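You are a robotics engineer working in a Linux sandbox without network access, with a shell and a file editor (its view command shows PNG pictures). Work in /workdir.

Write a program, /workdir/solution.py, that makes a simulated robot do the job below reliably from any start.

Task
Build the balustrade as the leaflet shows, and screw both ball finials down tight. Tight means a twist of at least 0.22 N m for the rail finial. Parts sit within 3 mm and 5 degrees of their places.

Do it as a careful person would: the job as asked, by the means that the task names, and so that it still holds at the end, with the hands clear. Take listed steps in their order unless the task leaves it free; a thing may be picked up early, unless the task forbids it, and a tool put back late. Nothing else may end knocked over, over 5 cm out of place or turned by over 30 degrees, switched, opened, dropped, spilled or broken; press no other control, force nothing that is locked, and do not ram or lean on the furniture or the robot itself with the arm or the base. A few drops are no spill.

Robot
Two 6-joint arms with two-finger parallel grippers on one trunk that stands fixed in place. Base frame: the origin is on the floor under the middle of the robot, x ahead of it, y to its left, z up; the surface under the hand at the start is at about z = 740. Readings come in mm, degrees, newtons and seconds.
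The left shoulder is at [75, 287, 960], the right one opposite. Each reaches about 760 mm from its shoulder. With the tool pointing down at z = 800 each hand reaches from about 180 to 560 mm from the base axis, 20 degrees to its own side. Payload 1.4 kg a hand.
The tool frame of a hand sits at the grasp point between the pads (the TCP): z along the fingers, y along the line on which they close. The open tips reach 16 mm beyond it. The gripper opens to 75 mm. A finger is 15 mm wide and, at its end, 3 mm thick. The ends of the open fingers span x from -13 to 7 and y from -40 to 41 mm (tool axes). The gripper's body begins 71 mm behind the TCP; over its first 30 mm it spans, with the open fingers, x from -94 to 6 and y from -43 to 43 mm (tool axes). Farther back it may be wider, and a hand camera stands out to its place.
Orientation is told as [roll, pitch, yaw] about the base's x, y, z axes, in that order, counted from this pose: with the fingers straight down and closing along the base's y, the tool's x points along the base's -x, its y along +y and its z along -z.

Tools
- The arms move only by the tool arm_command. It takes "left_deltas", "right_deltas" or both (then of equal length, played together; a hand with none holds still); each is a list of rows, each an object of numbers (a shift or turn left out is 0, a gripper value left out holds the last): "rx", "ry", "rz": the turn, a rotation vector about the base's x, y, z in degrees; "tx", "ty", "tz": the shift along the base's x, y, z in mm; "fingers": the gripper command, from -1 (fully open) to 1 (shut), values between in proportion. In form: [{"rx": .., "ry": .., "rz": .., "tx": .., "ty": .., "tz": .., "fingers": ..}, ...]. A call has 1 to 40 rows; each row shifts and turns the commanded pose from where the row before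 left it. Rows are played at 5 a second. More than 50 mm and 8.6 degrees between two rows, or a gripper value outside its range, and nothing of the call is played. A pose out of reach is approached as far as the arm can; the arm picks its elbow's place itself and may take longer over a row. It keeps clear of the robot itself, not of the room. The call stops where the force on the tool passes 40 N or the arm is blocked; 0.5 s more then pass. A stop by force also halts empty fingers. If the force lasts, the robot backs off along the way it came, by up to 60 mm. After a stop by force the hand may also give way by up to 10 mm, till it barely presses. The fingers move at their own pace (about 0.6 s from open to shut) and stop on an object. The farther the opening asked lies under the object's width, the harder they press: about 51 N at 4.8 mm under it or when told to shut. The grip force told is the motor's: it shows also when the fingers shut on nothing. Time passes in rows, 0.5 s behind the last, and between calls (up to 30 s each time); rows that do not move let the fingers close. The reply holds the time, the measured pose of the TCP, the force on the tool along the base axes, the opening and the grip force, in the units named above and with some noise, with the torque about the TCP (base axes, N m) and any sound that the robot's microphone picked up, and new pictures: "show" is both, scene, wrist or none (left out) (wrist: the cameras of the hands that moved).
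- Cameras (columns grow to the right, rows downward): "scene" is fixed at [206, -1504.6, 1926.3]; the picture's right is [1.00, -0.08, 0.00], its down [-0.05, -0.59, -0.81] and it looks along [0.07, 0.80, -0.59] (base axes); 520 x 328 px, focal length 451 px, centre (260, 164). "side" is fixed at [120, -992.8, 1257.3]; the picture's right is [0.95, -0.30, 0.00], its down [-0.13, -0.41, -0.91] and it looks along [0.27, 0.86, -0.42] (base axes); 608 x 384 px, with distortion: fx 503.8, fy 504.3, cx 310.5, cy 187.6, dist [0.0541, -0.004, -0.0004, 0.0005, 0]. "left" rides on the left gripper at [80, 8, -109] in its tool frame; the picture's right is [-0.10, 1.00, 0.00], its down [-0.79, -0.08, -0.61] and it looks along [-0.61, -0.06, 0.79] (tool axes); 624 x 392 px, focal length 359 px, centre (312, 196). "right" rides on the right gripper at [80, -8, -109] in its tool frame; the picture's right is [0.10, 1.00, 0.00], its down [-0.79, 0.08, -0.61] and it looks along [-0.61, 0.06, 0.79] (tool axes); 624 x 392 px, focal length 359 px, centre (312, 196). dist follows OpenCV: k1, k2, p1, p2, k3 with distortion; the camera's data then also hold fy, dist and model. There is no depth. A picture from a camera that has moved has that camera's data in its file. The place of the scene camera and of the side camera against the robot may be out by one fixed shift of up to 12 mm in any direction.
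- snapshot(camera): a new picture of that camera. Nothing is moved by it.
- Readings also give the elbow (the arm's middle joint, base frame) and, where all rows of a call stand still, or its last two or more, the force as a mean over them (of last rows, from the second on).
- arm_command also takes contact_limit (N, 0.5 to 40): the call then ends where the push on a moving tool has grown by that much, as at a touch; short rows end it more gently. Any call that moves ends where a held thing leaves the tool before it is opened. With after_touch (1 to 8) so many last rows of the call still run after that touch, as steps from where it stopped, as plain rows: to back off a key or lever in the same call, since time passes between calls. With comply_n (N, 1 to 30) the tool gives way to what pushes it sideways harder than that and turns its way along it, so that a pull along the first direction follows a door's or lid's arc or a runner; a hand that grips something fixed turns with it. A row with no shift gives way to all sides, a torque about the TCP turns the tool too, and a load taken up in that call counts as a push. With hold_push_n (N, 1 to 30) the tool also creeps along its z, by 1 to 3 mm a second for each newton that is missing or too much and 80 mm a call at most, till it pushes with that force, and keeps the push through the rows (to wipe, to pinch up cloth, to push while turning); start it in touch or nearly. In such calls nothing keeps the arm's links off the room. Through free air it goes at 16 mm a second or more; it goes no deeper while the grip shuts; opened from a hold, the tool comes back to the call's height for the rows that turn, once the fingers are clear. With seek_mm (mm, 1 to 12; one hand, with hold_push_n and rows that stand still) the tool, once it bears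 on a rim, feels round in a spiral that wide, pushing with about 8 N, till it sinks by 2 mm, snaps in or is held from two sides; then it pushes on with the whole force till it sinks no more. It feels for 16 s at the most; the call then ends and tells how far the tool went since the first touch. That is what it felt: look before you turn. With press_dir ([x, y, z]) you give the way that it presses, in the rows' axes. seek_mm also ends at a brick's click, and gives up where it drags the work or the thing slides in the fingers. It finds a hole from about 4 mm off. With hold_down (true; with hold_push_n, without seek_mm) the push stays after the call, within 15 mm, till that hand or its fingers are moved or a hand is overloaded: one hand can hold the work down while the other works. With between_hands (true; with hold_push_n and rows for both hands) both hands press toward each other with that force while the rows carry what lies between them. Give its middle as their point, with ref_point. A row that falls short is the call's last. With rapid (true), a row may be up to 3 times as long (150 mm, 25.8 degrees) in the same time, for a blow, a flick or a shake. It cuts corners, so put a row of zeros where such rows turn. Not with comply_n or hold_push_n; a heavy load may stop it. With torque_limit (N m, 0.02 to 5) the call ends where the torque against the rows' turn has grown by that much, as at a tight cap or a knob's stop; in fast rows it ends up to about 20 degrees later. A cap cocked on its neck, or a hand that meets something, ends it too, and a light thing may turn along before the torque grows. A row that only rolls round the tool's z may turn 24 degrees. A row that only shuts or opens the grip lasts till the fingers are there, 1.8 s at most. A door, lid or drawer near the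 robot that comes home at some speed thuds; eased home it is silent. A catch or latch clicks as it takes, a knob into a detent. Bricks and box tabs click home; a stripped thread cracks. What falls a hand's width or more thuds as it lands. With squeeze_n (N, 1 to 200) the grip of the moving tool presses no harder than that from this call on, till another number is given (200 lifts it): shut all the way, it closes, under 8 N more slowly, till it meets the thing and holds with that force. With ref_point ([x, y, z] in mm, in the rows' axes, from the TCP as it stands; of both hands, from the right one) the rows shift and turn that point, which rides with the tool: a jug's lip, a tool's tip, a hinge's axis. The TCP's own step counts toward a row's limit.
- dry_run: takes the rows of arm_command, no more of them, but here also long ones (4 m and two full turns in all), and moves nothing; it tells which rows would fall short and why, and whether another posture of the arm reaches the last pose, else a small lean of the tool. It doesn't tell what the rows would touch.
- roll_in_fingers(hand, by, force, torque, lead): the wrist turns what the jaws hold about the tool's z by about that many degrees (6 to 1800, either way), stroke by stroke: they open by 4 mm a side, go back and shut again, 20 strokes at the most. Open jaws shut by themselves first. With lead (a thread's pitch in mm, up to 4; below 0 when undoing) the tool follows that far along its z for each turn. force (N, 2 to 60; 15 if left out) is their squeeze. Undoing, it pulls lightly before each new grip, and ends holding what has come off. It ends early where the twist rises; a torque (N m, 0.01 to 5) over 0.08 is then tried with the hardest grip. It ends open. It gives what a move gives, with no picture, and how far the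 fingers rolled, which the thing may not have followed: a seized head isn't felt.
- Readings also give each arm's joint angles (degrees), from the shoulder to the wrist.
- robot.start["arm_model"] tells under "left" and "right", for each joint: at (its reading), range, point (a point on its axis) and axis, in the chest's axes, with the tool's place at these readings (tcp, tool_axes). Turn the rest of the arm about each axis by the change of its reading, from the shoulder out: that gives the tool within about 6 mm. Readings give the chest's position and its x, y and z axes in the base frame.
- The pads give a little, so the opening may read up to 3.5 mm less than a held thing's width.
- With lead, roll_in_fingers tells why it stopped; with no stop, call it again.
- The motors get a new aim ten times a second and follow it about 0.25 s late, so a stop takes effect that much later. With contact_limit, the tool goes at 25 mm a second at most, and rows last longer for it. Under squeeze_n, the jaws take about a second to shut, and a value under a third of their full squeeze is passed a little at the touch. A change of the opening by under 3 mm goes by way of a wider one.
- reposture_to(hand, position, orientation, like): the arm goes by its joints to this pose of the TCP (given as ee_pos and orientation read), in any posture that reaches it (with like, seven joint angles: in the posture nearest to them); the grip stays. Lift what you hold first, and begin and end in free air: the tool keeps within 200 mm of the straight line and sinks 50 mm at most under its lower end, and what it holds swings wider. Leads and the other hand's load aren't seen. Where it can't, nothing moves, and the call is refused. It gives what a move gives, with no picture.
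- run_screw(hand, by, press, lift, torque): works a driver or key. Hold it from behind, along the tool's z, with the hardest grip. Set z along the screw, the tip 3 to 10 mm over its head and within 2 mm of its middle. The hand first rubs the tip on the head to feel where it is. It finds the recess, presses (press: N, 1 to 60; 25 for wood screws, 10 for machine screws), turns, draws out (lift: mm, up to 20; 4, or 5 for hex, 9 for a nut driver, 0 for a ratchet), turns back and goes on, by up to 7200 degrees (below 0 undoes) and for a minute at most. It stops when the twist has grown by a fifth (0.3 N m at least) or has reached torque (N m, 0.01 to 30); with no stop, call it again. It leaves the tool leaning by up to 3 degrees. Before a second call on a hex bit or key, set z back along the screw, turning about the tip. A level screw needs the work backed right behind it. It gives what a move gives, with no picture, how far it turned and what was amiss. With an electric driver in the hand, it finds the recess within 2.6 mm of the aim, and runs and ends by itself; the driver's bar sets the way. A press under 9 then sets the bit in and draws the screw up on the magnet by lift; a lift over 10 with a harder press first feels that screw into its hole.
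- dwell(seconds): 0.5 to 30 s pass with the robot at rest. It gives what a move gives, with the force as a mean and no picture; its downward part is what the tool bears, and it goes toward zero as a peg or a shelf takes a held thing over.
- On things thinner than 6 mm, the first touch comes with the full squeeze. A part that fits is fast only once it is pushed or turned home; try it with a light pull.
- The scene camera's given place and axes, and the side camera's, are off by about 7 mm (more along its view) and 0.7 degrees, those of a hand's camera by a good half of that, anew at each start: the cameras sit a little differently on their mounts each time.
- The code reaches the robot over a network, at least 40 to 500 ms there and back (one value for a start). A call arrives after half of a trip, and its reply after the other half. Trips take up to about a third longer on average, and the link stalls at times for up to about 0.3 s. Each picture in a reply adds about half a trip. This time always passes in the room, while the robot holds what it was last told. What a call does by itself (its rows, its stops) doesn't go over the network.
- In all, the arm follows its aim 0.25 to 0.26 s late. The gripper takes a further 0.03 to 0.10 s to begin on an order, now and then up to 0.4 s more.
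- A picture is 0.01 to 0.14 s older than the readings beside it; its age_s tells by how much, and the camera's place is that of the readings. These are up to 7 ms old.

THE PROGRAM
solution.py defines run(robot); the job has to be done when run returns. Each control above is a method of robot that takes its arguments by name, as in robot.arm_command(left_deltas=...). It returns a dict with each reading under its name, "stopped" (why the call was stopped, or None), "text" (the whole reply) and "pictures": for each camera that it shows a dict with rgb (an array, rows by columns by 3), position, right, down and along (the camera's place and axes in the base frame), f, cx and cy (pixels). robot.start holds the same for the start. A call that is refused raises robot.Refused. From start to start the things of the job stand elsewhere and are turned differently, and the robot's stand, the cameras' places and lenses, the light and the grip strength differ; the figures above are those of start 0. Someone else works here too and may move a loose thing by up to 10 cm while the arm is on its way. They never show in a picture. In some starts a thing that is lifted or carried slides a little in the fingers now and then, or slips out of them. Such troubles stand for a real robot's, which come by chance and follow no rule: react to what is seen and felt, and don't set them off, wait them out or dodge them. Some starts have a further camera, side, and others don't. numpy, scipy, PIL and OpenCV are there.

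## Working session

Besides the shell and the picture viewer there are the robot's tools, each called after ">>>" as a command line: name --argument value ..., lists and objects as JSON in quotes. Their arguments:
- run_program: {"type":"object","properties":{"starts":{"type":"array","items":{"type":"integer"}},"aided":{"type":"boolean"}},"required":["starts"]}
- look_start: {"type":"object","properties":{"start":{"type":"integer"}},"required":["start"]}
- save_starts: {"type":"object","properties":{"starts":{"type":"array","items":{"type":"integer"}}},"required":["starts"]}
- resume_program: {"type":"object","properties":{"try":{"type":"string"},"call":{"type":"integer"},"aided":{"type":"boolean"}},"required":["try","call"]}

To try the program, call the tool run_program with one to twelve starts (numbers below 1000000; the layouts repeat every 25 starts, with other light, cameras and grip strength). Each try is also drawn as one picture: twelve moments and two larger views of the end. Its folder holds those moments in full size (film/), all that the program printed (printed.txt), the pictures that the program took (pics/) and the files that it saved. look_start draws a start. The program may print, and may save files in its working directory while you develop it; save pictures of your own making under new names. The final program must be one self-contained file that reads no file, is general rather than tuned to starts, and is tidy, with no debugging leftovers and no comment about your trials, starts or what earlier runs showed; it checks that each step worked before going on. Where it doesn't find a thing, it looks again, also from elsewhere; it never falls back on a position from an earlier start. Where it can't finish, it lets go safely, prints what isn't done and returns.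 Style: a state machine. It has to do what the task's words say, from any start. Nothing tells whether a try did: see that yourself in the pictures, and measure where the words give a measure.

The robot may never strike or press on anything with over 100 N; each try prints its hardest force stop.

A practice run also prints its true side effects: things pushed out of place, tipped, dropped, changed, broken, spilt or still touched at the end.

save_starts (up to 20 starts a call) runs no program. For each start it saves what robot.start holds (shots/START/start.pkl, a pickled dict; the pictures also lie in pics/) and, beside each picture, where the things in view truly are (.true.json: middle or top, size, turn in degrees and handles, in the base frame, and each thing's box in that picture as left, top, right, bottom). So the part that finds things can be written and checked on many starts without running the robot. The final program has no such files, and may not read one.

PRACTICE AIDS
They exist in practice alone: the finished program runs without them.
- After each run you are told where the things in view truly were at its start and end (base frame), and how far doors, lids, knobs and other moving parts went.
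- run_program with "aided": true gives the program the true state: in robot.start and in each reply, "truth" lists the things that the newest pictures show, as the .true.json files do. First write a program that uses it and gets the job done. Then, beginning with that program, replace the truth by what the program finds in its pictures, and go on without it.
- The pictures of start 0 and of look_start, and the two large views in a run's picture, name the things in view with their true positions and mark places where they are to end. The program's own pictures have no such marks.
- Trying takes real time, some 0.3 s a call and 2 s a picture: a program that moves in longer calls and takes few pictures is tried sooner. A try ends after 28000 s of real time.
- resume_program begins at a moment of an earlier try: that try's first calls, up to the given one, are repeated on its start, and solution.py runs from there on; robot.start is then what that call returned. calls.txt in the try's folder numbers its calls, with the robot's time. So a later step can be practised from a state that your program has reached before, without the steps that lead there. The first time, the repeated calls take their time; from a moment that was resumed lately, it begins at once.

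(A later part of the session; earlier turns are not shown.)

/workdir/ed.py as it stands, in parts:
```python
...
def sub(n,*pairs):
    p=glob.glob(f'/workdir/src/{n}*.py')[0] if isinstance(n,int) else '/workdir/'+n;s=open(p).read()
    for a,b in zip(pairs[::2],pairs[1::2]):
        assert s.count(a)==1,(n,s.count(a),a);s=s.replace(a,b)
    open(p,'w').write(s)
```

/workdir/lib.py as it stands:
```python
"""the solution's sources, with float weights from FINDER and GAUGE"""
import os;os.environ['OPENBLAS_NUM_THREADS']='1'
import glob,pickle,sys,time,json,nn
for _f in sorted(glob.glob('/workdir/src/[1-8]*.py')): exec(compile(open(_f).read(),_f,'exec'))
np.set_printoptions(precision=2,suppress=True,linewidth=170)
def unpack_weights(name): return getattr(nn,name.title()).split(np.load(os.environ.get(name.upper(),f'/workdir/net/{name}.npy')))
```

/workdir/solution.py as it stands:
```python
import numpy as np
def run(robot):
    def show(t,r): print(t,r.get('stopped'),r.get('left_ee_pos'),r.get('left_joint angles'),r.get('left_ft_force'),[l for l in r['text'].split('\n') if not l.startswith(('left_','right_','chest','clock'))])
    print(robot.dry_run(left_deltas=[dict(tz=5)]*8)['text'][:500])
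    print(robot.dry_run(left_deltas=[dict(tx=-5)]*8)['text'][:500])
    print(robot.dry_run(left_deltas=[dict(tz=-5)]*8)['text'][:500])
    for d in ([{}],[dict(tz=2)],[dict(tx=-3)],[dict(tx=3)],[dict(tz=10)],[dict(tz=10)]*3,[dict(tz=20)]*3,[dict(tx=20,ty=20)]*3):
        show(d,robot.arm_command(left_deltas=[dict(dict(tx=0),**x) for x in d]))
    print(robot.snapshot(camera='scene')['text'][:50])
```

```bash
cd /workdir && cat src/30_arm* && cat devrun.py x2.py && cat build.py
```

```text
# ---------------------------------------------------------------- moving an arm

RANDOM = np.random.default_rng(0)
OPEN, SHUT = -1.0, 1.0


def fingers_for(gap):
    return float(np.clip(1 - 2 * gap / FULL_GAP, OPEN, SHUT))


@dataclass(eq=False)
class View:
    """A hand camera's picture, with the joint readings it was taken at."""
    arm: "Arm"
    rgb: np.ndarray
    focal: float
    joints: np.ndarray
    way: np.ndarray
    surfaces: np.ndarray = None
    slopes: dict = None

    def camera(self):
        return self.arm.build.camera(self.joints, self.way)

    def lens(self, shrink=1):
        rows, columns = np.array(self.rgb.shape[:2]) / shrink
        return np.array([[self.focal / shrink, 0, (columns - 1) / 2], [0, self.focal / shrink, (rows - 1) / 2], [0, 0, 1]])

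    def shows(self, ray, margin):
        """Whether a direction in the camera's axes lies in the picture, by this many pixels."""
        return (np.abs(ray[:2]) * self.focal < (self.lens()[:2, 2] - margin) * ray[2]).all()

    def bareness(self):
        """For each cell of the picture, how surely it shows the bench or its furniture."""
        return self.surfaces[..., 1:5].sum(2)

    def bare_at(self, point):
        """Whether the picture shows nothing but bench where a thing at this point would appear."""
        place, axes = self.camera()
        seen = (point - place) @ axes
        pixels = (seen + 4 * np.vstack([EX, EY, -EX, -EY])) @ self.lens(4).T
        cells = np.clip(np.round(pixels[:, 1::-1] / pixels[:, 2:]), 0, np.array(self.surfaces.shape[:2]) - 1)
        return self.shows(seen, 15) and self.bareness()[tuple(cells.astype(int).T)].min() > 0.7


class Arm:
    """Plans in joint space, and leads the soft joints by as much as their friction holds them back."""

    def __init__(self, robot, name):
        self.robot, self.name, self.build = robot, name, Build(SIDES[name])
        self.other = None
        self.held = None        # the part in the fingers, in tool axes
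        self.weight = 0.0       # N that the arm bears of it
        self.shunned = []       # postures in which something has gone wrong
        self.way, self.trim = np.zeros(6), np.zeros(6)
        self.read(robot.start)
        self.command, self.goal = self.joints.copy(), self.joints.copy()

    def read(self, reply):
        self.joints, self.gap = read_joints(reply, self.name), reply[self.name + "_finger_gap"]

    def note(self, reply):
        self.read(reply)
        self.other.read(reply)
        return reply

    def load(self):
        return self.held.balls() if self.held else ()

    def leaning(self):
        """The side of its backlash on which each joint rests."""
        return np.clip((self.command - self.joints) / 0.5, -1, 1)

    def pose(self):
        return self.build.tool(self.joints, self.leaning())

    def aimed_pose(self):
        return self.build.tool(self.goal)

    def picture(self):
        shot = self.play([self.command], show="wrist")["pictures"][self.name]
        return View(self, shot["rgb"], shot["f"], self.joints, self.leaning())

    def anchor(self):
        """Commands the pose the arm is in, after a call that left the commanded pose unknown."""
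        place, axes = IDEAL[self.name].tool(self.joints)
        self.command, self.goal, self.trim = self.joints.copy(), self.joints.copy(), np.zeros(6)
        with suppress(self.robot.Refused):
            self.note(self.robot.reposture_to(
                hand=self.name, position=place.tolist(),
                orientation=Rotation.from_matrix(axes @ TOOL_DOWN).as_euler("xyz", degrees=True).tolist()))

    def play(self, commands, fingers=None, rest=0, **options):
        """Sends joint commands as rows of tool motion."""
        path = np.vstack([self.command, commands])
        places, axes = IDEAL[self.name].tool(path)
        counts = 1 + np.maximum(norm(np.diff(places, axis=0)) / 46, norm(turn_vector(axes[1:] @ inverse(axes[:-1]))) / 8)
        path = np.vstack([path[0]] + [np.linspace(a, b, int(n) + 1)[1:] for a, b, n in zip(path, path[1:], counts)])
        path = np.vstack([path] + [path[-1]] * rest)
        places, axes = IDEAL[self.name].tool(path)
        steps = np.c_[np.diff(places, axis=0), turn_vector(axes[1:] @ inverse(axes[:-1]))]
        rows = [dict(zip(("tx", "ty", "tz", "rx", "ry", "rz"), step)) for step in steps.tolist()]
        if fingers is not None:
            rows[0]["fingers"] = float(fingers)
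        for first in range(0, len(rows), 40):
            reply = self.note(self.robot.arm_command(**{self.name + "_deltas": rows[first:first + 40]}, **options))
            self.command = path[min(first + 40, len(rows))]
            if reply["stopped"] or "out of reach" in reply["text"]:
                self.shunned += [] if "torque_limit" in options else [self.goal]
                self.anchor()
                self.other.anchor()
                raise Stopped(f"the {self.name} arm was held up: {reply['stopped'] or 'out of reach'}")
        return reply

    def follow(self, goals, push=0.0, **options):
        """Takes the joints through these readings; `push` is a force (N) for the tool to press with."""
        if joint_room(goals).min() < -2:
            raise NoWay(f"the {self.name} arm cannot go that way")
        force, commands = push + self.weight * UP, []
        for goal, burden in zip(goals, self.build.burden(goals)):
            self.way = np.where(np.abs(goal - self.goal) > 0.03, np.sign(goal - self.goal), self.way)
            self.goal = goal
            extra = self.build.jacobian(goal)[:3].T @ force / STIFFNESS if force.any() else 0
            lag = (FRICTION[0] + FRICTION[1] * np.abs(burden)) * self.way + SAG[0] + SAG[1] * burden
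            commands.append(goal + lag + self.trim + extra)
        return self.play(np.clip(commands, JOINT_LOW - [0, 0, 6, 0, 0, 0], JOINT_HIGH), **options)

    def slide(self, place, axes=None, step=12.0, **options):
        """A straight move of the tool, `step` mm a row."""
        start, start_axes = self.aimed_pose()
        twist = np.zeros(3) if axes is None else turn_vector(axes @ start_axes.T)
        shares = np.linspace(0, 1, 2 + int(max(norm(place - start) / step, norm(twist) / 4)))[1:, None]
        return self.follow(self.build.solve(start + shares * (place - start), turn(shares * twist) @ start_axes), **options)

    def settle(self, place, axes, back, tolerance=1.0, tries=4):
        """Comes in from `back` again and again, with the command trimmed each time, until the tool rests on the spot."""
        goal = self.build.solve(place, axes)
        run_up = goal - self.build.solve(place + back, axes)
        way = np.where(run_up < 0, -1.0, 1.0)
        swing = way * np.maximum(0.8 - np.abs(run_up), 0)
        path = (goal - np.outer([1, 1, 1, 0.75, 0.5, 0.25, 0.1, 0], run_up)
                - np.outer([0, 1, 1, 0.5, 0, 0, 0, 0], swing))
        along = unit(back)
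        for attempt in range(tries):
            self.follow(path, rest=1)
            miss = self.pose()[0] - place
            if max(norm(miss - miss @ along * along), abs(miss @ along) / 2) < tolerance * max(1, 0.5 + attempt / 2):
                break
            if attempt + 1 < tries:
                self.trim = np.clip(self.trim + (0.7 if attempt == 0 else 0.5) * self.shortfall(), -5, 5)
        return miss

    def compliance(self):
        """By how many mm the tool gives way to each newton."""
        jacobian = self.build.jacobian(self.joints)[:3]
        return np.radians(1000) * jacobian / STIFFNESS @ jacobian.T

    def shortfall(self):
        return self.goal - self.joints - LASH * self.leaning()

    def grip(self, fingers, **options):
        self.play([self.command], fingers=fingers, **options)
        return self.gap

    def open_to(self, gap):
        return self.grip(fingers_for(gap))

    def relax(self, **options):
        """Takes the pose that the arm is in as its goal, so that it presses on nothing."""
        self.way, self.trim = np.zeros(6), np.zeros(6)
        self.goal = self.joints.copy()
        self.follow(self.goal[None], **options)

    def body(self):
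        """Balls that fill this arm as it stands, from the shoulder on."""
        upper = np.linspace(*self.build.chain(self.joints)[0][1:3], 5)[:-1]
        return np.vstack([np.c_[upper, np.full(4, 40)], self.build.balls(self.joints[None], self.gap, self.load())[0]])

    def room(self, joints, solids, gap=None):
        """Clearance of the arm from the solids, the robot's body and the other arm, for each row of joints."""
        gap = self.gap if gap is None else gap
        balls = self.build.balls(joints, gap, self.load())
        return np.min([clearance(balls, solids), self.room_from_robot(joints, balls, gap), self.room_from_other(balls)], 0)

    def room_from_robot(self, joints, balls, gap):
        """Clearance from the robot's body and the other upper arm, by the raw readings that the robot's guard goes by."""
        guarded = ROBOT_BODY + [cylinder(self.other.build.root + 150 * UP, 62, 300)]
        least = clearance(balls, guarded, 60)
        near = least < 60
        least[near] = clearance(IDEAL[self.name].balls(joints[near], gap + 14, self.load()), guarded, 45) - 2
        return least

    def room_from_other(self, balls):
        least, theirs = np.full(len(balls), 100.0), self.other.body()
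        near = np.flatnonzero((norm(balls[:, -8:, None, :3] - theirs[-8:, :3]).min((1, 2)) < 520))
        for size in np.unique(np.ceil(theirs[:, 3] / 14)) if len(near) else ():
            group = theirs[np.ceil(theirs[:, 3] / 14) == size]
            apart = cKDTree(group[:, :3]).query(balls[near, :, :3], distance_upper_bound=150)[0]
            least[near] = np.minimum(least[near], (apart - balls[near, :, 3]).min(1) - group[:, 3].max() - 18)
        return least

    def travel(self, goal, solids, margin=25.0, gap=None, **options):
        """Moves through free air to a goal in joint space, along the shortest clear curve of many tried."""
        if joint_room(goal) < 0:
            raise NoWay(f"the {self.name} arm does not reach there")
        start, count = self.goal, 900
        options["fingers"] = None if gap is None else fingers_for(gap)
        s = np.linspace(0, 1, 41)[:, None]
        weights = np.c_[(1 - s) ** 3, 3 * s * (1 - s) ** 2, 3 * s * s * (1 - s), s ** 3]
        bend = (RANDOM.normal(size=(count, 1, 6)) + 0.7 * RANDOM.normal(size=(count, 2, 6))) * [14, 18, 18, 22, 18, 24]
        bend = (bend + [0, -14, -16, 10, 0, 0]) * np.linspace(0, 1.8, count)[:, None, None]
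        shares = RANDOM.uniform([-0.1, 0.5], [0.5, 1.1], (count, 2))[..., None]
        shares[0, :, 0] = 1 / 3, 2 / 3
        inner = np.clip(start + shares * (goal - start) + bend, JOINT_LOW + 2, JOINT_HIGH - 2)
        curves = weights @ np.concatenate([np.tile(start, (count, 1, 1)), inner, np.tile(goal, (count, 1, 1))], 1)
        ends = self.room(np.array([start, goal]), solids, gap) - 1
        for batch in np.split(curves, [1, 10] + list(range(40, count, 60))):
            places = self.build.chain(batch)[0][6]
            gone = np.c_[np.zeros(len(batch)), np.cumsum(norm(np.diff(places, axis=1)), axis=1)]
            needed = np.minimum(margin, np.minimum(ends[0] + 0.25 * gone, ends[1] + 0.25 * (gone[:, -1:] - gone)))
            clear = (self.room(batch.reshape(-1, 6), solids, gap).reshape(gone.shape) >= needed).all(1)
            if clear.any():
                return self.run_along(batch[np.argmin(np.where(clear, gone[:, -1], np.inf))], **options)
        raise NoWay(f"the {self.name} arm finds no clear way")

    def run_along(self, curve, **options):
        places, axes = self.build.tool(curve)
        rows = np.max([norm(np.diff(places, axis=0)) / 42, norm(turn_vector(axes[1:] @ inverse(axes[:-1]))) / 7.3,
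                       np.abs(np.diff(curve, axis=0)).max(1) / 8], axis=0)
        rows *= 1 + np.maximum(-38 - curve[1:, 2], 0) / 14     # a stretched elbow magnifies the force reading
        rows = np.r_[0, np.cumsum(rows + 1e-6)]
        t = np.linspace(0, 1, int(1.2 * rows[-1]) + 3)[1:]
        eased = (0.6 * t + 0.4 * t * t * (3 - 2 * t)) * rows[-1]
        self.trim = np.zeros(6)
        self.follow(np.column_stack([np.interp(eased, rows, joint) for joint in curve.T]), **options)
        if norm(self.pose()[0] - places[-1]) > 25:
            self.shunned.append(self.goal)
            self.relax()
            raise Trouble(f"something is in the {self.name} arm's way")

    def viewpoints(self, target, distances, spots, solids, margin=25.0):
        """Clear poses from which the camera has the target at one of these spots (tangents off its axis)."""
        radial = heading(target - self.build.root)
        azimuth, lean, distance, spot = (grid.ravel() for grid in np.meshgrid(
            radial + np.arange(-100, 101, 12.5), np.arange(-20, 71, 10), distances, np.arange(len(spots))))
        axes = tool_axes(azimuth, lean)
        sight = apply(axes @ self.build.camera_axes, unit(np.c_[spots, np.ones(len(spots))])[spot])
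        eye = target - sight * distance[:, None]
        joints = self.build.solve(eye - axes @ self.build.camera_place, axes)
        keep = np.flatnonzero(joint_room(joints) > 5)
        keep = keep[self.room(joints[keep], solids, 0) > margin]
        return joints[keep], eye[keep]


import pickle,os,time,gzip,glob,traceback,builtins
np.set_printoptions(precision=1,suppress=True,linewidth=170)
SETUP=None;EXP=None;START=int(os.getcwd().split('start')[-1]) if 'start' in os.getcwd() else 0;MAXT=6;TMAX=4000;UNTIL=99
NAMES={'cover':'cover','rod':'plain','sleeve':'sleeve','cup':'cup','urn':'urn','bead':'bead','rail':'top rail','collar':'collar','finial':'rail finial','base':'base'}
LOG=[]
def say(*a): LOG.append(' '.join(str(x) for x in a))
class Rec:
    def __init__(s,robot): s.r=robot;s.start=s.last=robot.start;s.Refused=robot.Refused;s.log=[];s.n=0;s.views=[];s.job=None
    def __getattr__(s,n):
        def f(**k):
            s.n+=1;r=getattr(s.r,n)(**k);q={a:b for a,b in r.items() if a!='pictures'};q['wall']=time.time()
            s.log.append((s.n,n,{a:(len(b) if 'deltas' in a else b) for a,b in k.items()},q,s.job and s.job.state.name,s.job and {a.name:(a.command.copy(),a.goal.copy(),a.build.errors) for a in s.job.arms}))
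            if 'clock' in r: s.last=r
            return r
        return f
def true(kind,near):
    T=[t for t in REC.last.get('truth') or [] if NAMES[kind] in t['name']]
    return min(T,key=lambda t:norm(np.subtract(t['centre'],near)),default=None)
def err(kind,p):
    t=true(kind,p);return p-t['centre'] if t and norm(p-t['centre'])<60 else np.full(3,np.nan)
def rel(kind,seat,scene):
    t,b=true(kind,scene.base.point(seat.x,seat.top)),true('base',scene.base.point(0,100))
    if not(t and b): return ''
    A=about(2,b['yaw']);A=A*np.sign(A[:,0]@scene.base.axes[:,0]);d=(np.subtract(t['centre'],b['centre'])@A)[:2]-[seat.x,0]
    return f"true {d.round(1)} z{t['centre'][2]-740:.0f} t{t['tilt']:.0f}" if norm(d)<50 else ''
def hook(cls,name,before=None,after=None):
    f=getattr(cls,name);static=isinstance(cls.__dict__[name],staticmethod)
    def g(*a,**k):
        if before: before(*a,**k)
        r=f(*a,**k)
        if after: after(r,*a,**k)
        return r
    setattr(cls,name,staticmethod(g) if static else g)
def on_picture(v,arm):
    o=arm.other;v.rec=dict(h=arm.name,j=v.joints,way=v.way,gap=arm.gap,oj=o.joints,oway=o.leaning(),ogap=o.gap,truth=REC.last.get('truth'),call=REC.n,focal=v.focal,state=REC.job.state.name,clock=REC.last['clock']);REC.views.append(v.rec)
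def on_absorb(r,chart,view,S):
    sc=REC.job.scene
    view.rec.update(E=np.array([a.build.errors for a in chart.arms]),S=[(s.kind,s.ray,s.distance,s.blur,s.axis,s.sense,s.quality) for s in S],
        marks=[(m.kind,m.carrier and m.carrier.name,chart.value(m),chart.place(m),m.axis(),m.credit,m.seen==chart.pictures,chart.sigma(m)) for m in chart.marks],
        held={a.name:(a.held.kind,a.held.centre,a.held.axes) for a in chart.arms if a.held},filled=[s.filled for s in sc.seats])
    del view.rec['S'][40:]
def on_load(r,hands,arm,*a):
    p,A=arm.pose();h=arm.held;say('load',h.centre,'e',err(h.kind,p+A@h.centre),'seen',[m.seen-hands.scene.chart.pictures if m.seen>=0 else 'no' for m in h.marks])
def on_entry(hands,arm,*a): say('entry',rel(arm.held.kind,REC.job.seat,REC.job.scene))
hook(Arm,'picture',after=on_picture);hook(Chart,'absorb',after=on_absorb);hook(Hands,'study_load',after=on_load);hook(Hands,'lower',on_entry)
hook(Hands,'start_thread',lambda arm,*a:on_entry(0,arm))
hook(Hands,'wiggle',lambda arm,place,axes,r:say('WIGGLE',r,'%.1f'%(arm.pose()[0][2]-place[2])))
hook(Hands,'pick',lambda s,m:say(m.part.kind,m.arm.name[0].upper()+'%d'%round(np.degrees(np.arctan2(-m.grip.axes[0,2],-m.grip.axes[2,2]))),m.part.centre.round(),'t%d'%m.part.tilt,'REST' if m.rest else ''))
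hook(Scene,'take_up',lambda s,arm,part:say('e',err(part.kind,part.centre),'gap',arm.gap))
hook(Hands,'fit',lambda s,arm,seat,t,drop,helped:say('x%d'%seat.x,'drop%d'%drop))
hook(Hands,'release',lambda s,arm,*a:say('rel',rel(arm.held.kind,REC.job.seat,s.scene) if REC.job.state is State.FIT else ''))
hook(Hands,'tow',lambda s,arm,ax,end,pull:say('tow',arm.name,end,pull.round(),s.scene.base.pose,'->',towed(s.scene.base.pose,end,pull)),lambda r,s,*a:say('now',s.scene.base.pose))
hook(Job,'look_at',after=lambda p,job,seat:say('look',p and '%.1f'%(p.centre[2]-740),rel(seat.kind,seat,job.scene)))
class Saver(pickle.Pickler):
    def persistent_id(s,o):
        if isinstance(o,type) and globals().get(o.__name__) is o and o.__module__==__name__: return ('c',o.__name__)
        if isinstance(o,State): return ('s',o.name)
        if isinstance(o,Rec): return ('r',)
        if isinstance(o,Eye): return ('e',)
        if isinstance(o,np.ndarray) and o.size>1e5 and o.dtype==np.float32: return ('a',o.shape,o.astype('f2').tobytes())
class Loader(pickle.Unpickler):
    def persistent_load(s,p): return globals()[p[1]] if p[0]=='c' else State[p[1]] if p[0]=='s' else REC if p[0]=='r' else Eye() if p[0]=='e' else np.frombuffer(p[2],'f2').reshape(p[1]).astype('f')
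def run(robot):
    global REC,print
    REC=Rec(robot);print=say;troubles=0;t0=time.process_time()
    if robot.start['clock']>1:
        f=sorted(glob.glob('/workdir/runs/*/ck_*_%.1f.gz'%robot.start['clock']))[-1];job=Loader(gzip.open(f)).load();REC.n=int(f.split('_')[-2])
    else: job=Job(REC)
    REC.job=job;progress=None
    if SETUP: SETUP(job)
    try:
        while job.state is not State.DONE:
            st=job.state;job.advance();troubles+=any(x.startswith('Trouble') for x in LOG)
            if st is State.SURVEY and EXP: EXP(job)
            if LOG or st is State.SEARCH: builtins.print('%d/%d'%(REC.last['clock'],REC.n),st.name,*LOG,file=open('dev.txt','a'));LOG.clear()
            if job.state is State.TAKE_STOCK and progress!=(progress:=([(s.filled,s.tight) for s in job.scene.seats],job.pulls)):
                with gzip.open('ck_%d_%.1f.gz'%(REC.n,REC.last['clock']),'wb',1) as f: Saver(f).dump(job)
                pickle.dump((REC.log,REC.views),open('log.pkl','wb'))
            if troubles>MAXT or REC.last['clock']>TMAX or min([s.step for s in job.scene.open_seats()],default=0)>UNTIL or os.path.exists('/workdir/STOP'): break
    except Exception: builtins.print(*LOG,traceback.format_exc(),file=open('dev.txt','a'))
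    pickle.dump((REC.log,REC.views),open('log.pkl','wb'))
    builtins.print('filled',sum(s.filled+s.tight for s in job.scene.seats),'troubles',troubles,'cpu %d'%(time.process_time()-t0))
ODD=8
def EXP(job):
    T={tuple(t['centre']):t for v in REC.views for t in v['truth'] or [] if t['tilt']>25 and not any(k in t['name'] for k in('plain','base'))}
    for p in T:
        for _ in range(ODD):
            with suppress(Trouble): job.lookout.inspect(np.array(p,float),RANDOM.uniform(25,80),np.array([170,230])*RANDOM.uniform(.8,1.3),np.r_[unit_at(RANDOM.uniform(0,360)),0])
_follow=Arm.follow
def follow(arm,goals,*a,**k):
    if REC.last['clock']>TMAX+250: raise RuntimeError('time')
    try: r=_follow(arm,goals,*a,**k)
    except Stopped:
        r=next(q for _,n,_,q,*_ in REC.log[::-1] if n=='arm_command')
        if 'torque_limit' in k: twist(arm,r,'S:'+str(r['stopped'])[:30])
        raise
    if REC.job.state is State.TIGHTEN and k.get('rest')==2: twist(arm,r,'')
    if REC.job.state is State.PLACE_BASE and np.any(k.get('push',0)): say('F',k['push'][:2].round(),(arm.pose()[0]-arm.aimed_pose()[0]).round())
    return r
def twist(arm,r,note):
    t=true('finial',arm.pose()[0]);say('|%.2f'%r[arm.name+'_moment'][2],t and '%d %d'%(t['centre'][2]-740,t['yaw']),note,*[l for l in r['text'].split('\n') if 'heard' in l or 'crack' in l])
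Arm.follow=follow
"""build.py [dev [NAME=value ...]] : joins the sources and the packed weights into solution.py"""
import glob,sys,os,lzma,base64,struct,textwrap,numpy as np,nn
def packed(name):
    f=f'net/{name}.npy';Q=float(open(f'net/{name}.q').read());out=b''
    for k,(w,b) in getattr(nn,name.title()).split(np.load(f)).items():
        s=max(float(w.std()*Q*(.15 if k in('stem','out') else .5 if len(w)==1 else 1)),float(abs(w).max())/127)
        out+=struct.pack('<8s3Hf',k.ljust(8).encode(),*w.shape,s)+b.astype('<f4').tobytes()+np.round(w/s).astype('i1').tobytes()
    t=base64.b85encode(lzma.compress(out,filters=[dict(id=lzma.FILTER_LZMA2,preset=9,lc=0,lp=0,pb=0)])).decode()
    return '\n'.join(t[i:i+120] for i in range(0,len(t),120))
text=''.join(open(f).read() for f in sorted(glob.glob('src/[0-8]*.py')))
if len(sys.argv)>1: text+='\n\n'+open('devrun.py').read()+'\n'+'\n'.join(open(a).read() if a.endswith('.py') else a for a in sys.argv[2:])+'\n'
text+='\n\n# ---------------------------------------------------------------- the two nets\' weights (int8, lzma, base 85)\n\nWEIGHTS = {\n'+''.join(f'    "{n}": """\n{packed(n)}\n""",\n' for n in('finder','gauge'))+'}\n'
open('solution.py','w').write(text);print(len(text),'chars')
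```

```bash
cd /workdir && cat src/62_floor* src/10_geometry* && cat fake.py | head -120
```

```text
# ---------------------------------------------------------------- the furniture

@dataclass(frozen=True)
class Piece:
    """A surface as seen from above: its level, and what each of SURFACES, seen through that level, says of it."""
    level: float
    votes: tuple
    half: tuple = ()
    count: int = 0


PIECES = {"table": Piece(TABLE_Z, (-0.1, 1, -1, -1, -1, -1, -1)),
          "board": Piece(BOARD_Z, (-0.02, -2, 1, -0.5, 0, -0.2, 0), (148.5, 114), 2),
          "rest": Piece(BOARD_Z, (-0.02, -2, -1, 1, 0, -0.2, 0), (25, 120), 1),
          "holder": Piece(779.0, (-0.02, -2, -2, -1, 1, -0.2, 0), (18, 85), 1),
          "leaflet": Piece(742.0, (-0.02, -2, -2, -1, 0, 1, 0), (12, 212), 1)}     # the strip behind its lower edge


class Floor:
    """The bench from above: for each surface, how well the pictures agree that it lies in each cell."""

    CELL, SHEET = 4.0, 540
    GRID = np.dstack(np.meshgrid(np.arange(-160, 1000, CELL), np.arange(-900, 900, CELL))).astype(np.float32)

    def __init__(self):
        self.tallies = {surface: np.zeros((2,) + self.GRID.shape[:2], np.float32) for surface in PIECES}
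        self.searched = np.zeros(self.GRID.shape[:2], bool)     # seen to be bare since a part went missing

    def absorb(self, view):
        place, axes = view.camera()
        x, y = np.moveaxis(self.GRID - place[:2].astype(np.float32), -1, 0)
        nearness = 200 ** 2 / (x * x + y * y + float(place[2] - BOARD_Z) ** 2 + 150 ** 2)
        nearness *= x * float(axes[0, 2]) + y * float(axes[1, 2]) + float((BOARD_Z - place[2]) * axes[2, 2]) > 40

        def from_above(picture, level):
            warp = view.lens(4) @ axes.T @ np.c_[self.CELL * EX, self.CELL * EY, np.r_[self.GRID[0, 0], level] - place]
            return cv2.warpPerspective(picture, warp, x.shape[::-1], flags=cv2.WARP_INVERSE_MAP | cv2.INTER_LINEAR)

        for surface, piece in PIECES.items():
            votes = nearness * from_above(view.surfaces @ np.float32(piece.votes), piece.level)
            self.tallies[surface] = self.tallies[surface] / (1 + 0.4 * np.abs(votes)) + [votes, np.abs(votes)]
        self.searched |= (from_above(view.bareness(), BOARD_Z - 5) > 0.7) & (nearness > 0.12)

    def evidence(self, surface):
        return self.tallies[surface][0] / (self.tallies[surface][1] + 0.03)

    def fit(self, surface):
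        """The poses (x, y, yaw) at which such pieces best fill their places, with bare bench before and beside them."""
        piece, evidence, poses = PIECES[surface], self.evidence(surface), []
        size = np.round(2 * np.array(piece.half) / self.CELL).astype(int)
        middle = np.array(evidence.shape[::-1]) / 2

        def best_at(yaw):
            axes = about(2, yaw)[:2, :2]
            warp = np.c_[axes, middle - axes @ np.full(2, self.SHEET / 2)]
            sheet = cv2.warpAffine(evidence, warp, (self.SHEET,) * 2, flags=cv2.WARP_INVERSE_MAP | cv2.INTER_LINEAR)
            inner = cv2.boxFilter(sheet, -1, size, anchor=(0, 0), normalize=False)
            outer = cv2.boxFilter(sheet, -1, size + [4, 8], anchor=(4, 4), normalize=False)
            shown = cv2.boxFilter(np.maximum(sheet, 0), -1, size, anchor=(0, 0)) > 0.04
            _, score, _, corner = cv2.minMaxLoc(np.where(shown, 2 * inner - outer, -np.inf))
            return score, *(self.GRID[0, 0] + self.CELL * (warp @ np.r_[corner + (size - 1) / 2, 1])), yaw

        for _ in range(piece.count):
            best = max(map(best_at, np.arange(-60, 120, 4.0)))
            for step in (2, 1, 0.5):
                best = max(best, best_at(best[3] - step), best_at(best[3] + step))
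            if best[0] > -size.prod():
                poses.append(np.array(best[1:]))
                evidence[(np.abs((self.GRID - best[1:3]) @ about(2, best[3])[:2, :2]) < piece.half).all(-1)] = -1
        return poses

    def bare_spots(self):
        """Points of the table and the boards with bare surface all around."""
        spots = []
        for surface in ("table", "board"):
            bare = cv2.erode((self.evidence(surface) > 0.5).astype(np.uint8), np.ones((15, 15)))[::5, ::5] > 0
            spots.append(np.c_[self.GRID[::5, ::5][bare], np.full(bare.sum(), PIECES[surface].level)])
        return np.vstack(spots)

    def hiding_places(self):
        """Points on or beside the known bench where a part could still lie unseen."""
        bench = np.maximum(self.evidence("table"), self.evidence("board")) > 0.5
        near = cv2.blur(bench.astype(np.float32), (61, 61)) > 0.2
        unseen = cv2.erode((near & ~self.searched).astype(np.uint8), np.ones((3, 3)))[::2, ::2] > 0
        return np.c_[self.GRID[::2, ::2][unseen], np.full(unseen.sum(), BOARD_Z + 10)]

    def give_up_around(self, point):
        self.searched |= norm(self.GRID - point[:2]) < 90


def furniture(surface, pose):
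    """The solids of a piece at a pose, with some allowance for the pose's error."""
    axes, foot = about(2, pose[2]), np.r_[pose[:2], TABLE_Z]
    boxes = {"board": [([0, 0, 7.5], (151, 116.5, 7.5), 0)],
             "rest": [([0, 0, 6], (28, 135, 6.5), 0)] + [([0, y, 11], (28, 28, 11), 0) for y in (-90, 90)],
             "holder": [([0, 0, 27], (20, 88, 12), 0)],
             "leaflet": [([67, 0, 132], (156, 245, 8), 61.5), ([155, 0, 65], (85, 245, 65), 0)]}[surface]
    return [Solid(foot + axes @ centre, half, 0, axes @ about(1, -slope)) for centre, half, slope in boxes]


import base64
import lzma
import struct
from contextlib import suppress
from dataclasses import dataclass, field, replace
from enum import Enum, auto

import cv2
import numpy as np
from scipy.optimize import linear_sum_assignment
from scipy.spatial import cKDTree
from scipy.spatial.transform import Rotation

cv2.setNumThreads(1)


class Trouble(Exception):
    """A step did not work; the state machine decides what to do next."""


class NoWay(Trouble):
    """No clear way was found, and nothing has moved."""


class Stopped(Trouble):
    """The robot has ended a call early."""


# ---------------------------------------------------------------- geometry

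EX, EY, UP = np.eye(3)
FLAT = EX + EY
TABLE_Z, BOARD_Z = 740.0, 755.0
TOOL_DOWN = np.diag([-1.0, 1.0, -1.0])


def norm(v):
    return np.linalg.norm(v, axis=-1)


def unit(v):
    return v / np.maximum(norm(v), 1e-9)[..., None]


def angle_between(a, b):
    return np.degrees(np.arccos(np.clip(np.sum(unit(a) * unit(b), -1), -1, 1)))


def heading(v):
    return np.degrees(np.arctan2(v[..., 1], v[..., 0]))


def unit_at(degrees):
    return np.stack([np.cos(np.radians(degrees)), np.sin(np.radians(degrees))], -1)


def turn(vector):
    return Rotation.from_rotvec(np.radians(vector)).as_matrix()


def turn_vector(matrix):
    return np.degrees(Rotation.from_matrix(matrix).as_rotvec())


def about(axis, degrees):
    """Turns about coordinate axis 0, 1 or 2, for any array of angles."""
    c, s = np.cos(np.radians(degrees)), np.sin(np.radians(degrees))
    i, j = (axis + 1) % 3, (axis + 2) % 3
    matrix = np.zeros(np.shape(degrees) + (3, 3))
    matrix[..., axis, axis] = 1
    matrix[..., i, i] = matrix[..., j, j] = c
    matrix[..., j, i], matrix[..., i, j] = s, -s
    return matrix


def apply(matrix, v):
    return (matrix @ np.asarray(v, float)[..., None])[..., 0]


def inverse(matrix):
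    return np.swapaxes(matrix, -1, -2)


def turn_onto(axis, start=UP):
    """The smallest turn that takes one direction to another."""
    across = np.cross(start, axis)
    return turn(angle_between(start, axis) * (unit(across) if norm(across) > 1e-6 else EX))


def riding(lever):
    """How a point at the end of a lever moves as the lever's root shifts (mm) and turns (degrees)."""
    return np.c_[np.eye(3), np.radians(np.cross(lever, np.eye(3)))]


def tool_axes(azimuth, lean):
    """Fingers down, leaning so that they point ahead along the azimuth."""
    return about(2, azimuth) @ about(1, -np.asarray(lean, float)) @ TOOL_DOWN


@dataclass
class Solid:
    """A box whose upright edges are rounded; a cylinder where the radius fills it."""
    centre: np.ndarray
    half: tuple
    radius: float = 0.0
    axes: np.ndarray = field(default_factory=lambda: np.eye(3))

    def shrunk(self, by):
        return replace(self, half=tuple(np.subtract(self.half, by)), radius=max(self.radius - by, 0))

    def distance(self, points):
        d = np.abs((points - self.centre) @ self.axes) - self.half
        x, y, z = d[..., 0] + self.radius, d[..., 1] + self.radius, d[..., 2]
        side = np.hypot(np.maximum(x, 0), np.maximum(y, 0)) + np.minimum(np.maximum(x, y), 0) - self.radius
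        return np.hypot(np.maximum(side, 0), np.maximum(z, 0)) + np.minimum(np.maximum(side, z), 0)


def cylinder(centre, radius, height, axis=UP):
    return Solid(np.asarray(centre, float), (radius, radius, height / 2), radius, turn_onto(axis))


def clearance(balls, solids, enough=40.0):
    """Least distance to the solids for each set of balls (x, y, z, radius); capped at `enough`."""
    x, y, z, radii = np.moveaxis(balls, -1, 0).reshape(4, -1).astype(np.float32)
    least, reach = np.full(len(radii), enough, np.float32), radii + np.float32(enough)
    for solid in solids:
        middle, half = solid.centre.tolist(), (np.abs(solid.axes) @ solid.half).tolist()
        near = np.flatnonzero(np.abs(z - middle[2]) < half[2] + reach)
        for axis, values in ((1, y), (0, x)):
            near = near[np.abs(values[near] - middle[axis]) < half[axis] + reach[near]]
        if len(near):
            least[near] = np.minimum(least[near], solid.distance(np.c_[x[near], y[near], z[near]]) - radii[near])
    return least.reshape(balls.shape[:-1]).min(-1).astype(float)


"""fake.py layouts... : the whole job on a toy robot with synthetic sightings"""
from lib import *
import label,copy,traceback
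from scene import PROF
import lib;G=lib.__dict__;VERB=int(os.environ.get('V',0))
class Fake:
    class Refused(Exception): pass
    def __init__(s,n,seed=0):
        f=glob.glob(f'/workdir/lab/*_start{n%25}.an')[0];d=pickle.load(open(f,'rb'));s.Fu=label.static_world(d,n)[0];s.rng=np.random.default_rng(n)
        s.T=copy.deepcopy(pickle.load(open(f[:-2]+'fix','rb'))['things'][-1]);s.start=pickle.load(open(f'/workdir/shots/{n%25}/start.pkl','rb'))
        s.E=np.array(d['E']);s.B={h:Build(SIDES[h],np.r_[e,np.zeros(6)]) for h,e in zip(SIDES,s.E)}
        s.j={h:read_joints(s.start,h) for h in SIDES};s.cmd={h:s.j[h].copy() for h in SIDES};s.gap={h:75. for h in SIDES};s.held={h:None for h in SIDES};s.t=0;s.pics=0;s.notes=[];s.mz=0;s.worst={}
        for t in s.T:
            if 'axes' not in t: t['axes']=turn_onto(t['axis'])
        s.base=next(t for t in s.T if t['kind']=='base');s.b0=s.base['centre'].copy()
        s.furn=[x for k,v in s.Fu.items() if k!='bench' for x in furniture({'left':'board','right':'board'}.get(k,k),v+(about(2,v[2])@[-5,0,0] if k=='leaflet' else 0))]
        s.furn=[replace(x,half=(x.half[0],212,x.half[2])) if x.half[1]==245 else x for x in s.furn]
        s.slip=float(os.environ.get('SLIP',0))
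    def bp(s): return Base(np.r_[s.base['centre'][:2],heading(s.base['axes'][:,0])])
    def pose(s,h): return s.B[h].tool(s.j[h],np.clip((s.cmd[h]-s.j[h])/.5,-1,1))
    def reply(s,stopped=None):
        r=dict(stopped=stopped,text='',clock=s.t)
        for h,g in SIDES.items():
            a=s.j[h];r.update({h+'_joint angles':[-g*a[0],a[1],0,a[2]+90,a[3]+90,g*a[4]+90,g*a[5]],h+'_ee_pos':IDEAL[h].tool(a)[0],h+'_finger_gap':s.gap[h],h+'_moment':[0,0,s.mz],h+'_ft_force':[0,0,0]})
        return r
    def reposture_to(s,hand,**k): s.cmd[hand]=s.j[hand].copy();s.t+=1;return s.reply()
    def fingers(s,h,f):
        gap=(1-f)/2*75;p,A=s.pose(h);H=s.held[h]
        if H and gap>s.gap[h]+1:
            t=H[0];s.held[h]=None
            if t['kind']!='base' and not H[3]: s.land(t)
        elif H: return
        elif gap<s.gap[h]-1:
            for t in s.T:
                if t['kind']=='base':
                    for e in(-1,1):
                        q=s.bp().point(125*e,0)
                        if norm((q-p)[:2])<8 and p[2]<900 and gap<24: s.held[h]=(t,e,None,0);s.gap[h]=23;return
                    continue
                P=Part(t['kind'],t['centre'],t['axes'])
                if P.solid().distance(p+np.outer([0,6,12],A[:,2])).min()<0 and gap<2*P.shape.radius:
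                    c=(t['centre']-p)@A
                    if abs(c[1])>3: s.notes.append(f"off grip {t['kind']} {c.round(1)}")
                    a=A.T@t['axes'];a=turn_onto(EY*np.sign(a[1,1]),a[:,1])@a if t['kind']=='rail' else turn_onto(unit(a[:,2]*[1,0,1]),a[:,2])@a
                    s.held[h]=(t,c*[1,0,1],a,'turns' in t);s.gap[h]=2*P.shape.radius-1.5;return
        s.gap[h]=gap
    def land(s,t,scatter=0):
        k=t['kind'];B=s.bp();sh=SHAPES[k]
        for seat in leaflet_seats():
            e=(t['centre']-B.point(seat.x,seat.z))
            if seat.kind==k and norm(e[:2])<8 and e[2]+seat.z<seat.entry and angle_between(t['axes'][:,2]*(np.sign(t['axes'][2,2]) if sh.reversible else 1),UP)<10:
                s.notes.append(f'{k}:{norm(e[:2]):.1f}/{e[2]:.0f}');t['centre']=B.point(seat.x,seat.z+7*(k=='finial'));t['axes']=B.axes.copy();t['axis']=UP;t['seated']=1
                if k=='finial': t['turns']=0
                return
        if scatter: t['centre']=t['centre']+np.r_[s.rng.normal(0,30,2),0];t['axes']=about(2,s.rng.uniform(0,360))@about(1,0 if k=='rail' else 90 if k=='rod' else s.rng.choice([0,180]) if k in('cover','collar') else s.rng.choice([0,90,90,180]))
        z=755 if any(f.distance(np.r_[t['centre'][:2],750])<0 for f in s.furn) else 740;up=abs(t['axes'][2,2])>.7
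        up=up or k=='cover';a=np.radians(sh.lying[0])
        t['axes']=turn_onto(UP*np.sign(t['axes'][2,2]) if up else unit(t['axes'][:,2]*FLAT)*np.sin(a)+np.cos(a)*UP,t['axes'][:,2])@t['axes'];t['axis']=t['axes'][:,2];z+=sh.height/2 if up else sh.lying[1]
        s.notes.append(f"({'LOST' if scatter else 'rest'} {k} {'up' if up else 'lying'} {t['centre'][2]-z:.0f})");t['centre']=np.r_[t['centre'][:2],z]
    def arm_command(s,show='none',**k):
        h='left' if 'left_deltas' in k else 'right';s.mz=0;stop=None;J=[]
        for r in k[h+'_deltas']:
            d=np.array([r[x] for x in('tx','ty','tz')]);w=[r[x] for x in('rx','ry','rz')];assert norm(d)<=50 and norm(w)<=8.6,(d,w)
            if 'fingers' in r: s.fingers(h,r['fingers'])
            p0,A0=s.pose(h);p,A=IDEAL[h].tool(s.cmd[h]);s.cmd[h]=c=IDEAL[h].solve(p+d,turn(w)@A);assert np.isfinite(c).all()
            s.lifted=bool(s.held[h]) and s.held[h][0]['kind']=='rail' and (getattr(s,'lifted',0) or d[2]>2)
            b=IDEAL[h].burden(c);c=c-SAG[0]-SAG[1]*b-(IDEAL[h].jacobian(c)[2]*SHAPES[s.held[h][0]['kind']].weight/STIFFNESS if s.lifted else 0);f=FRICTION[0]+FRICTION[1]*abs(b);s.j[h]=np.clip(s.j[h],c-f,c+f);s.t+=.2;p,A=s.pose(h);H=s.held[h];J.append(s.j[h])
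            if H and H[0]['kind']=='base':
                q=towed(s.bp().pose,H[1],(p-p0)[:2]);s.base['centre'][:2]=q[:2];s.base['axes']=about(2,q[2])
            elif H and H[3]:
                t=H[0];t['turns']-=turn_vector(A@A0.T)[2]/360;t['centre'][2]=963+max(0,7-1.25*t['turns']);s.mz=.5*(t['turns']>5.6)
            elif H:
                t=H[0];t['centre'],t['axes']=p+A@H[1],A@H[2];t['axis']=t['axes'][:,2]
                if norm(d)>15 and s.rng.random()<s.slip: s.held[h]=None;s.gap[h]=0;s.land(t,1);stop='the held thing left the tool';break
        H=s.held[h];S=[TABLE]+s.furn+s.bp().footing()+s.bp().posts()+[Part(t['kind'],t['centre'],t['axes']).solid() for t in s.T if t['kind']!='base' and not(H and H[0] is t)]
        c=clearance(s.B[h].balls(np.array(J),s.gap[h]+4*bool(H)),S).min()
        if c<-1.5 and not(H and H[0]['kind'] in('base','rail')): s.notes.append(f'!TOUCH {s.job.state.name} {c:.0f}')
        s.t+=.8;r=s.reply(stop)
        if show!='none': s.pics+=1;s.t+=.5;r['pictures']={h:dict(rgb=np.zeros((392,624,3),'B'),f=359.4)};o='left' if h=='right' else 'right';s.shots=getattr(s,'shots',[])+[(r['pictures'][h]['rgb'],dict(h=h,oj=s.j[o],ogap=s.gap[o],gap=s.gap[h]),s.B[h].camera(s.j[h],np.clip((s.cmd[h]-s.j[h])/.5,-1,1)),copy.deepcopy(s.T))];s.shots=s.shots[-20:]
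        return r
def fake_read(self,view,up,expected=()):
    t0=time.process_time();_,v,(c,R),T=next(x for x in F.shots if x[0] is view.rgb);ids,M=label.render(v,c,R,F.E,F.Fu,T);area=np.bincount(ids.ravel(),minlength=128)[32:32+len(M)];ids=ids[::2,::2]
    view.surfaces=np.dstack([(ids==0)|(ids>127)|(ids==label.ANY)]+[ids==k for k in range(1,6)]+[(ids>5)&(ids<9)]).astype('f');out=[]
    for m,a in zip(M,area):
        k=label.CL[int(m[0])];p=m[1:4].astype(float);dist=norm(p);size=SPANS[k]/dist*180
        if view.shows(p,0) and size>4.5 and a>size**2*(.3 if k in('tip','stud') else .6): out.append(Sighting(k,unit(p+F.rng.normal(0,.3,3)),dist*np.exp(F.rng.normal(0,.015)),.02,unit(m[4:7]+F.rng.normal(0,.03,3)),.9,.9))
    F.render+=time.process_time()-t0;return out
Eye.read=fake_read
if __name__=='__main__':
  for n in map(int,sys.argv[1:]):
    F=Fake(n);F.render=0;G['RANDOM']=np.random.default_rng(n);t0=time.process_time();job=F.job=Job(F);G['print']=lambda *a,**k:F.notes.append('['+a[0][9:]+']') if a[0].startswith('Tro') else 0;import builtins;P=builtins.print
    try:
        while job.state is not State.DONE:
            st=job.state;t1=time.process_time()-F.render;k=len(F.notes);job.advance()
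            if st in(State.SEARCH,State.PLACE_BASE): F.notes.append(st.name[0])
            if st is State.CHOOSE and job.state is State.PICK: m=job.move;F.notes.append('%s%d'%(m.arm.name[0].upper(),round(np.degrees(np.arctan2(-m.grip.axes[0,2],-m.grip.axes[2,2])))))
            if sum(x[0]=='[' for x in F.notes)>int(os.environ.get('MAXT',2)): break
            if VERB: P('%5.0f'%F.t,st.name,'cpu %.1f'%(time.process_time()-F.render-t1),*F.notes[k:],flush=True)
    except Exception: traceback.print_exc()
    F.notes=[x for x in F.notes if not(':' in x and '[' not in x and float(x.split(':')[1].split('/')[0])<1.6 and abs(int(x.split('/')[1]))<20)]
    if os.environ.get('DUMP'): F.shots=0;pickle.dump((F,job),open('/tmp/job.pkl','wb'))
    P(n,'seated',sum('seated' in t for t in F.T),'t %.0f pics %d cpu %.0f'%(F.t,F.pics,time.process_time()-t0-F.render),'base',(F.base['centre']-F.b0)[:2].round(),*F.notes,flush=True)
```

```bash
cd /workdir && python3 - <<'E'
import sys;sys.path.insert(0,'/workdir')
from ed import sub
sub(72,"for z in (-4, 16))) < margin - 4)","for z in (-6, 16))) < margin - 4)")
E
cat ed.py; cat lib.py | head -30; free -m; timeout 560 python3 fake.py 8 4 6 2>&1 | cut -c1-900
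```

```text
import glob
def sub(n,*pairs):
    p=glob.glob(f'/workdir/src/{n}*.py')[0] if isinstance(n,int) else '/workdir/'+n;s=open(p).read()
    for a,b in zip(pairs[::2],pairs[1::2]):
        assert s.count(a)==1,(n,s.count(a),a);s=s.replace(a,b)
    open(p,'w').write(s)
"""the solution's sources, with float weights from FINDER and GAUGE"""
import os;os.environ['OPENBLAS_NUM_THREADS']='1'
import glob,pickle,sys,time,json,nn
for _f in sorted(glob.glob('/workdir/src/[1-8]*.py')): exec(compile(open(_f).read(),_f,'exec'))
np.set_printoptions(precision=2,suppress=True,linewidth=170)
def unpack_weights(name): return getattr(nn,name.title()).split(np.load(os.environ.get(name.upper(),f'/workdir/net/{name}.npy')))
               total        used        free      shared  buff/cache   available
Mem:            3984         593        1620          20        2044        3391
Swap:              0           0           0
8 seated 0 t 855 pics 82 cpu 96 base [-52.  32.] P P P P L-35 (rest cup up 1) P P L55 (rest rod lying 6) P P L60 (rest rod lying 14) P P L0 (rest cover up -0) P P L-35 (rest cup up 1) P P L50 (rest rod lying 14) L55 (rest cover up -1) R0 (rest collar up 0) R35 (rest bead up -0) R0 (rest cover up -0) R50 (rest finial up 0) R0 (rest cover up -0) R50 (rest finial up 0) R0 (rest cover up -1) R0 (rest cover up -0)
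4 seated 16 t 1640 pics 101 cpu 26 base [-43.  87.] P P L55 cover:2.2/12 L55 cover:2.0/14 L50 rod:1.9/-4 L50 rod:1.9/-4 L45 rod:1.6/-3 L55 sleeve:2.3/71 L-35 L55 sleeve:2.3/-4 R-35 (rest bead up 1) L55 L25 urn:0.2/30 R40 bead:1.9/58 L30 L50 collar:2.2/-3 L55 R-45 (rest finial up -1) L55 finial:2.5/6 R55 finial:1.7/5
6 seated 16 t 1536 pics 96 cpu 27 base [-17.  23.] P L-10 (rest cover up 7) R55 cover:2.7/11 L-35 cover:1.2/29 L50 rod:1.7/-4 L45 rod:2.5/-4 L50 rod:2.0/-3 L55 sleeve:2.0/73 L30 cup:1.1/74 L60 sleeve:2.3/-5 R45 bead:1.5/43 R35 urn:1.7/29 R-45 R30 L55 !TOUCH FIT -2 collar:1.8/-5 R15 L50 finial:2.8/7 R45
```

```bash
cd /workdir && cat ck.py; ls runs/021_start183 | head -20; python3 ck.py 021_183:0 2>&1 | tail -5
```

```text
from lib import *
import gzip
class Dummy:
    class Refused(Exception): pass
class Loader(pickle.Unpickler):
    def persistent_load(s,p): return globals()[p[1]] if p[0]=='c' else State[p[1]] if p[0]=='s' else Dummy() if p[0]=='r' else None if p[0]=='e' else np.frombuffer(p[2],'f2').reshape(p[1]).astype('f')
def ck(run,call):
    return Loader(gzip.open(glob.glob('/workdir/runs/%s/ck_%s_*.gz'%(run.replace('_','_start'),call))[0])).load()
def plan(job,extra=(),sc=.8):
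    S=job.scene;ev={k:S.floor.evidence(k) for k in PIECES};im=np.full(ev['table'].shape+(3,),60.)
    for k,c in(('table',(120,150,180)),('board',(150,220,240)),('rest',(90,90,200)),('holder',(200,120,60)),('leaflet',(255,255,255))): im[ev[k]>.3]=c
    im=cv2.resize(im.astype('B'),None,fx=4*sc,fy=4*sc,interpolation=0);P=lambda p:np.int32((np.asarray(p)[...,:2]-Floor.GRID[0,0]+2)*sc)
    def box(s,c):
        if s.radius and s.radius==s.half[0] and abs(s.axes[2,2])>.9: cv2.circle(im,tuple(P(s.centre)),int(s.radius*sc),c)
        else: cv2.polylines(im,[cv2.convexHull(P(s.centre+(np.array(np.meshgrid([-1,1],[-1,1],[-1,1])).reshape(3,-1).T*s.half)@s.axes.T))],1,c)
    for s in S.floors()[1:]+ROBOT_BODY: box(s,(0,0,0))
    for s in S.things(): box(s,(0,0,255))
    for s in extra: box(s,(0,160,0))
    return np.rot90(im[:,::-1][::-1],-1)[:,::-1][int(150*sc):int(1060*sc),int(200*sc):int(1600*sc)].copy()
if __name__=='__main__':
    cv2.imwrite('v/t.png',np.vstack([plan(ck(*a.split(':')),sc=.6) for a in sys.argv[1:]]))
calls.txt
ck_100_235.1.gz
ck_208_475.7.gz
ck_42_94.8.gz
ck_57_144.4.gz
ck_76_180.5.gz
dev.txt
film
film.png
log.pkl
pics
printed.txt
solution.py
                                          ~~^^^^^^^^^^^^^^^
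  File "/workdir/ck.py", line 8, in ck
    return Loader(gzip.open(glob.glob('/workdir/runs/%s/ck_%s_*.gz'%(run.replace('_','_start'),call))[0])).load()
                            ~~~~~~~~~~~~~~~~~~~~~~~~~~~~~~~~~~~~~~~~~~~~~~~~~~~~~~~~~~~~~~~~~~~~~~~~~^^^
IndexError: list index out of range
```

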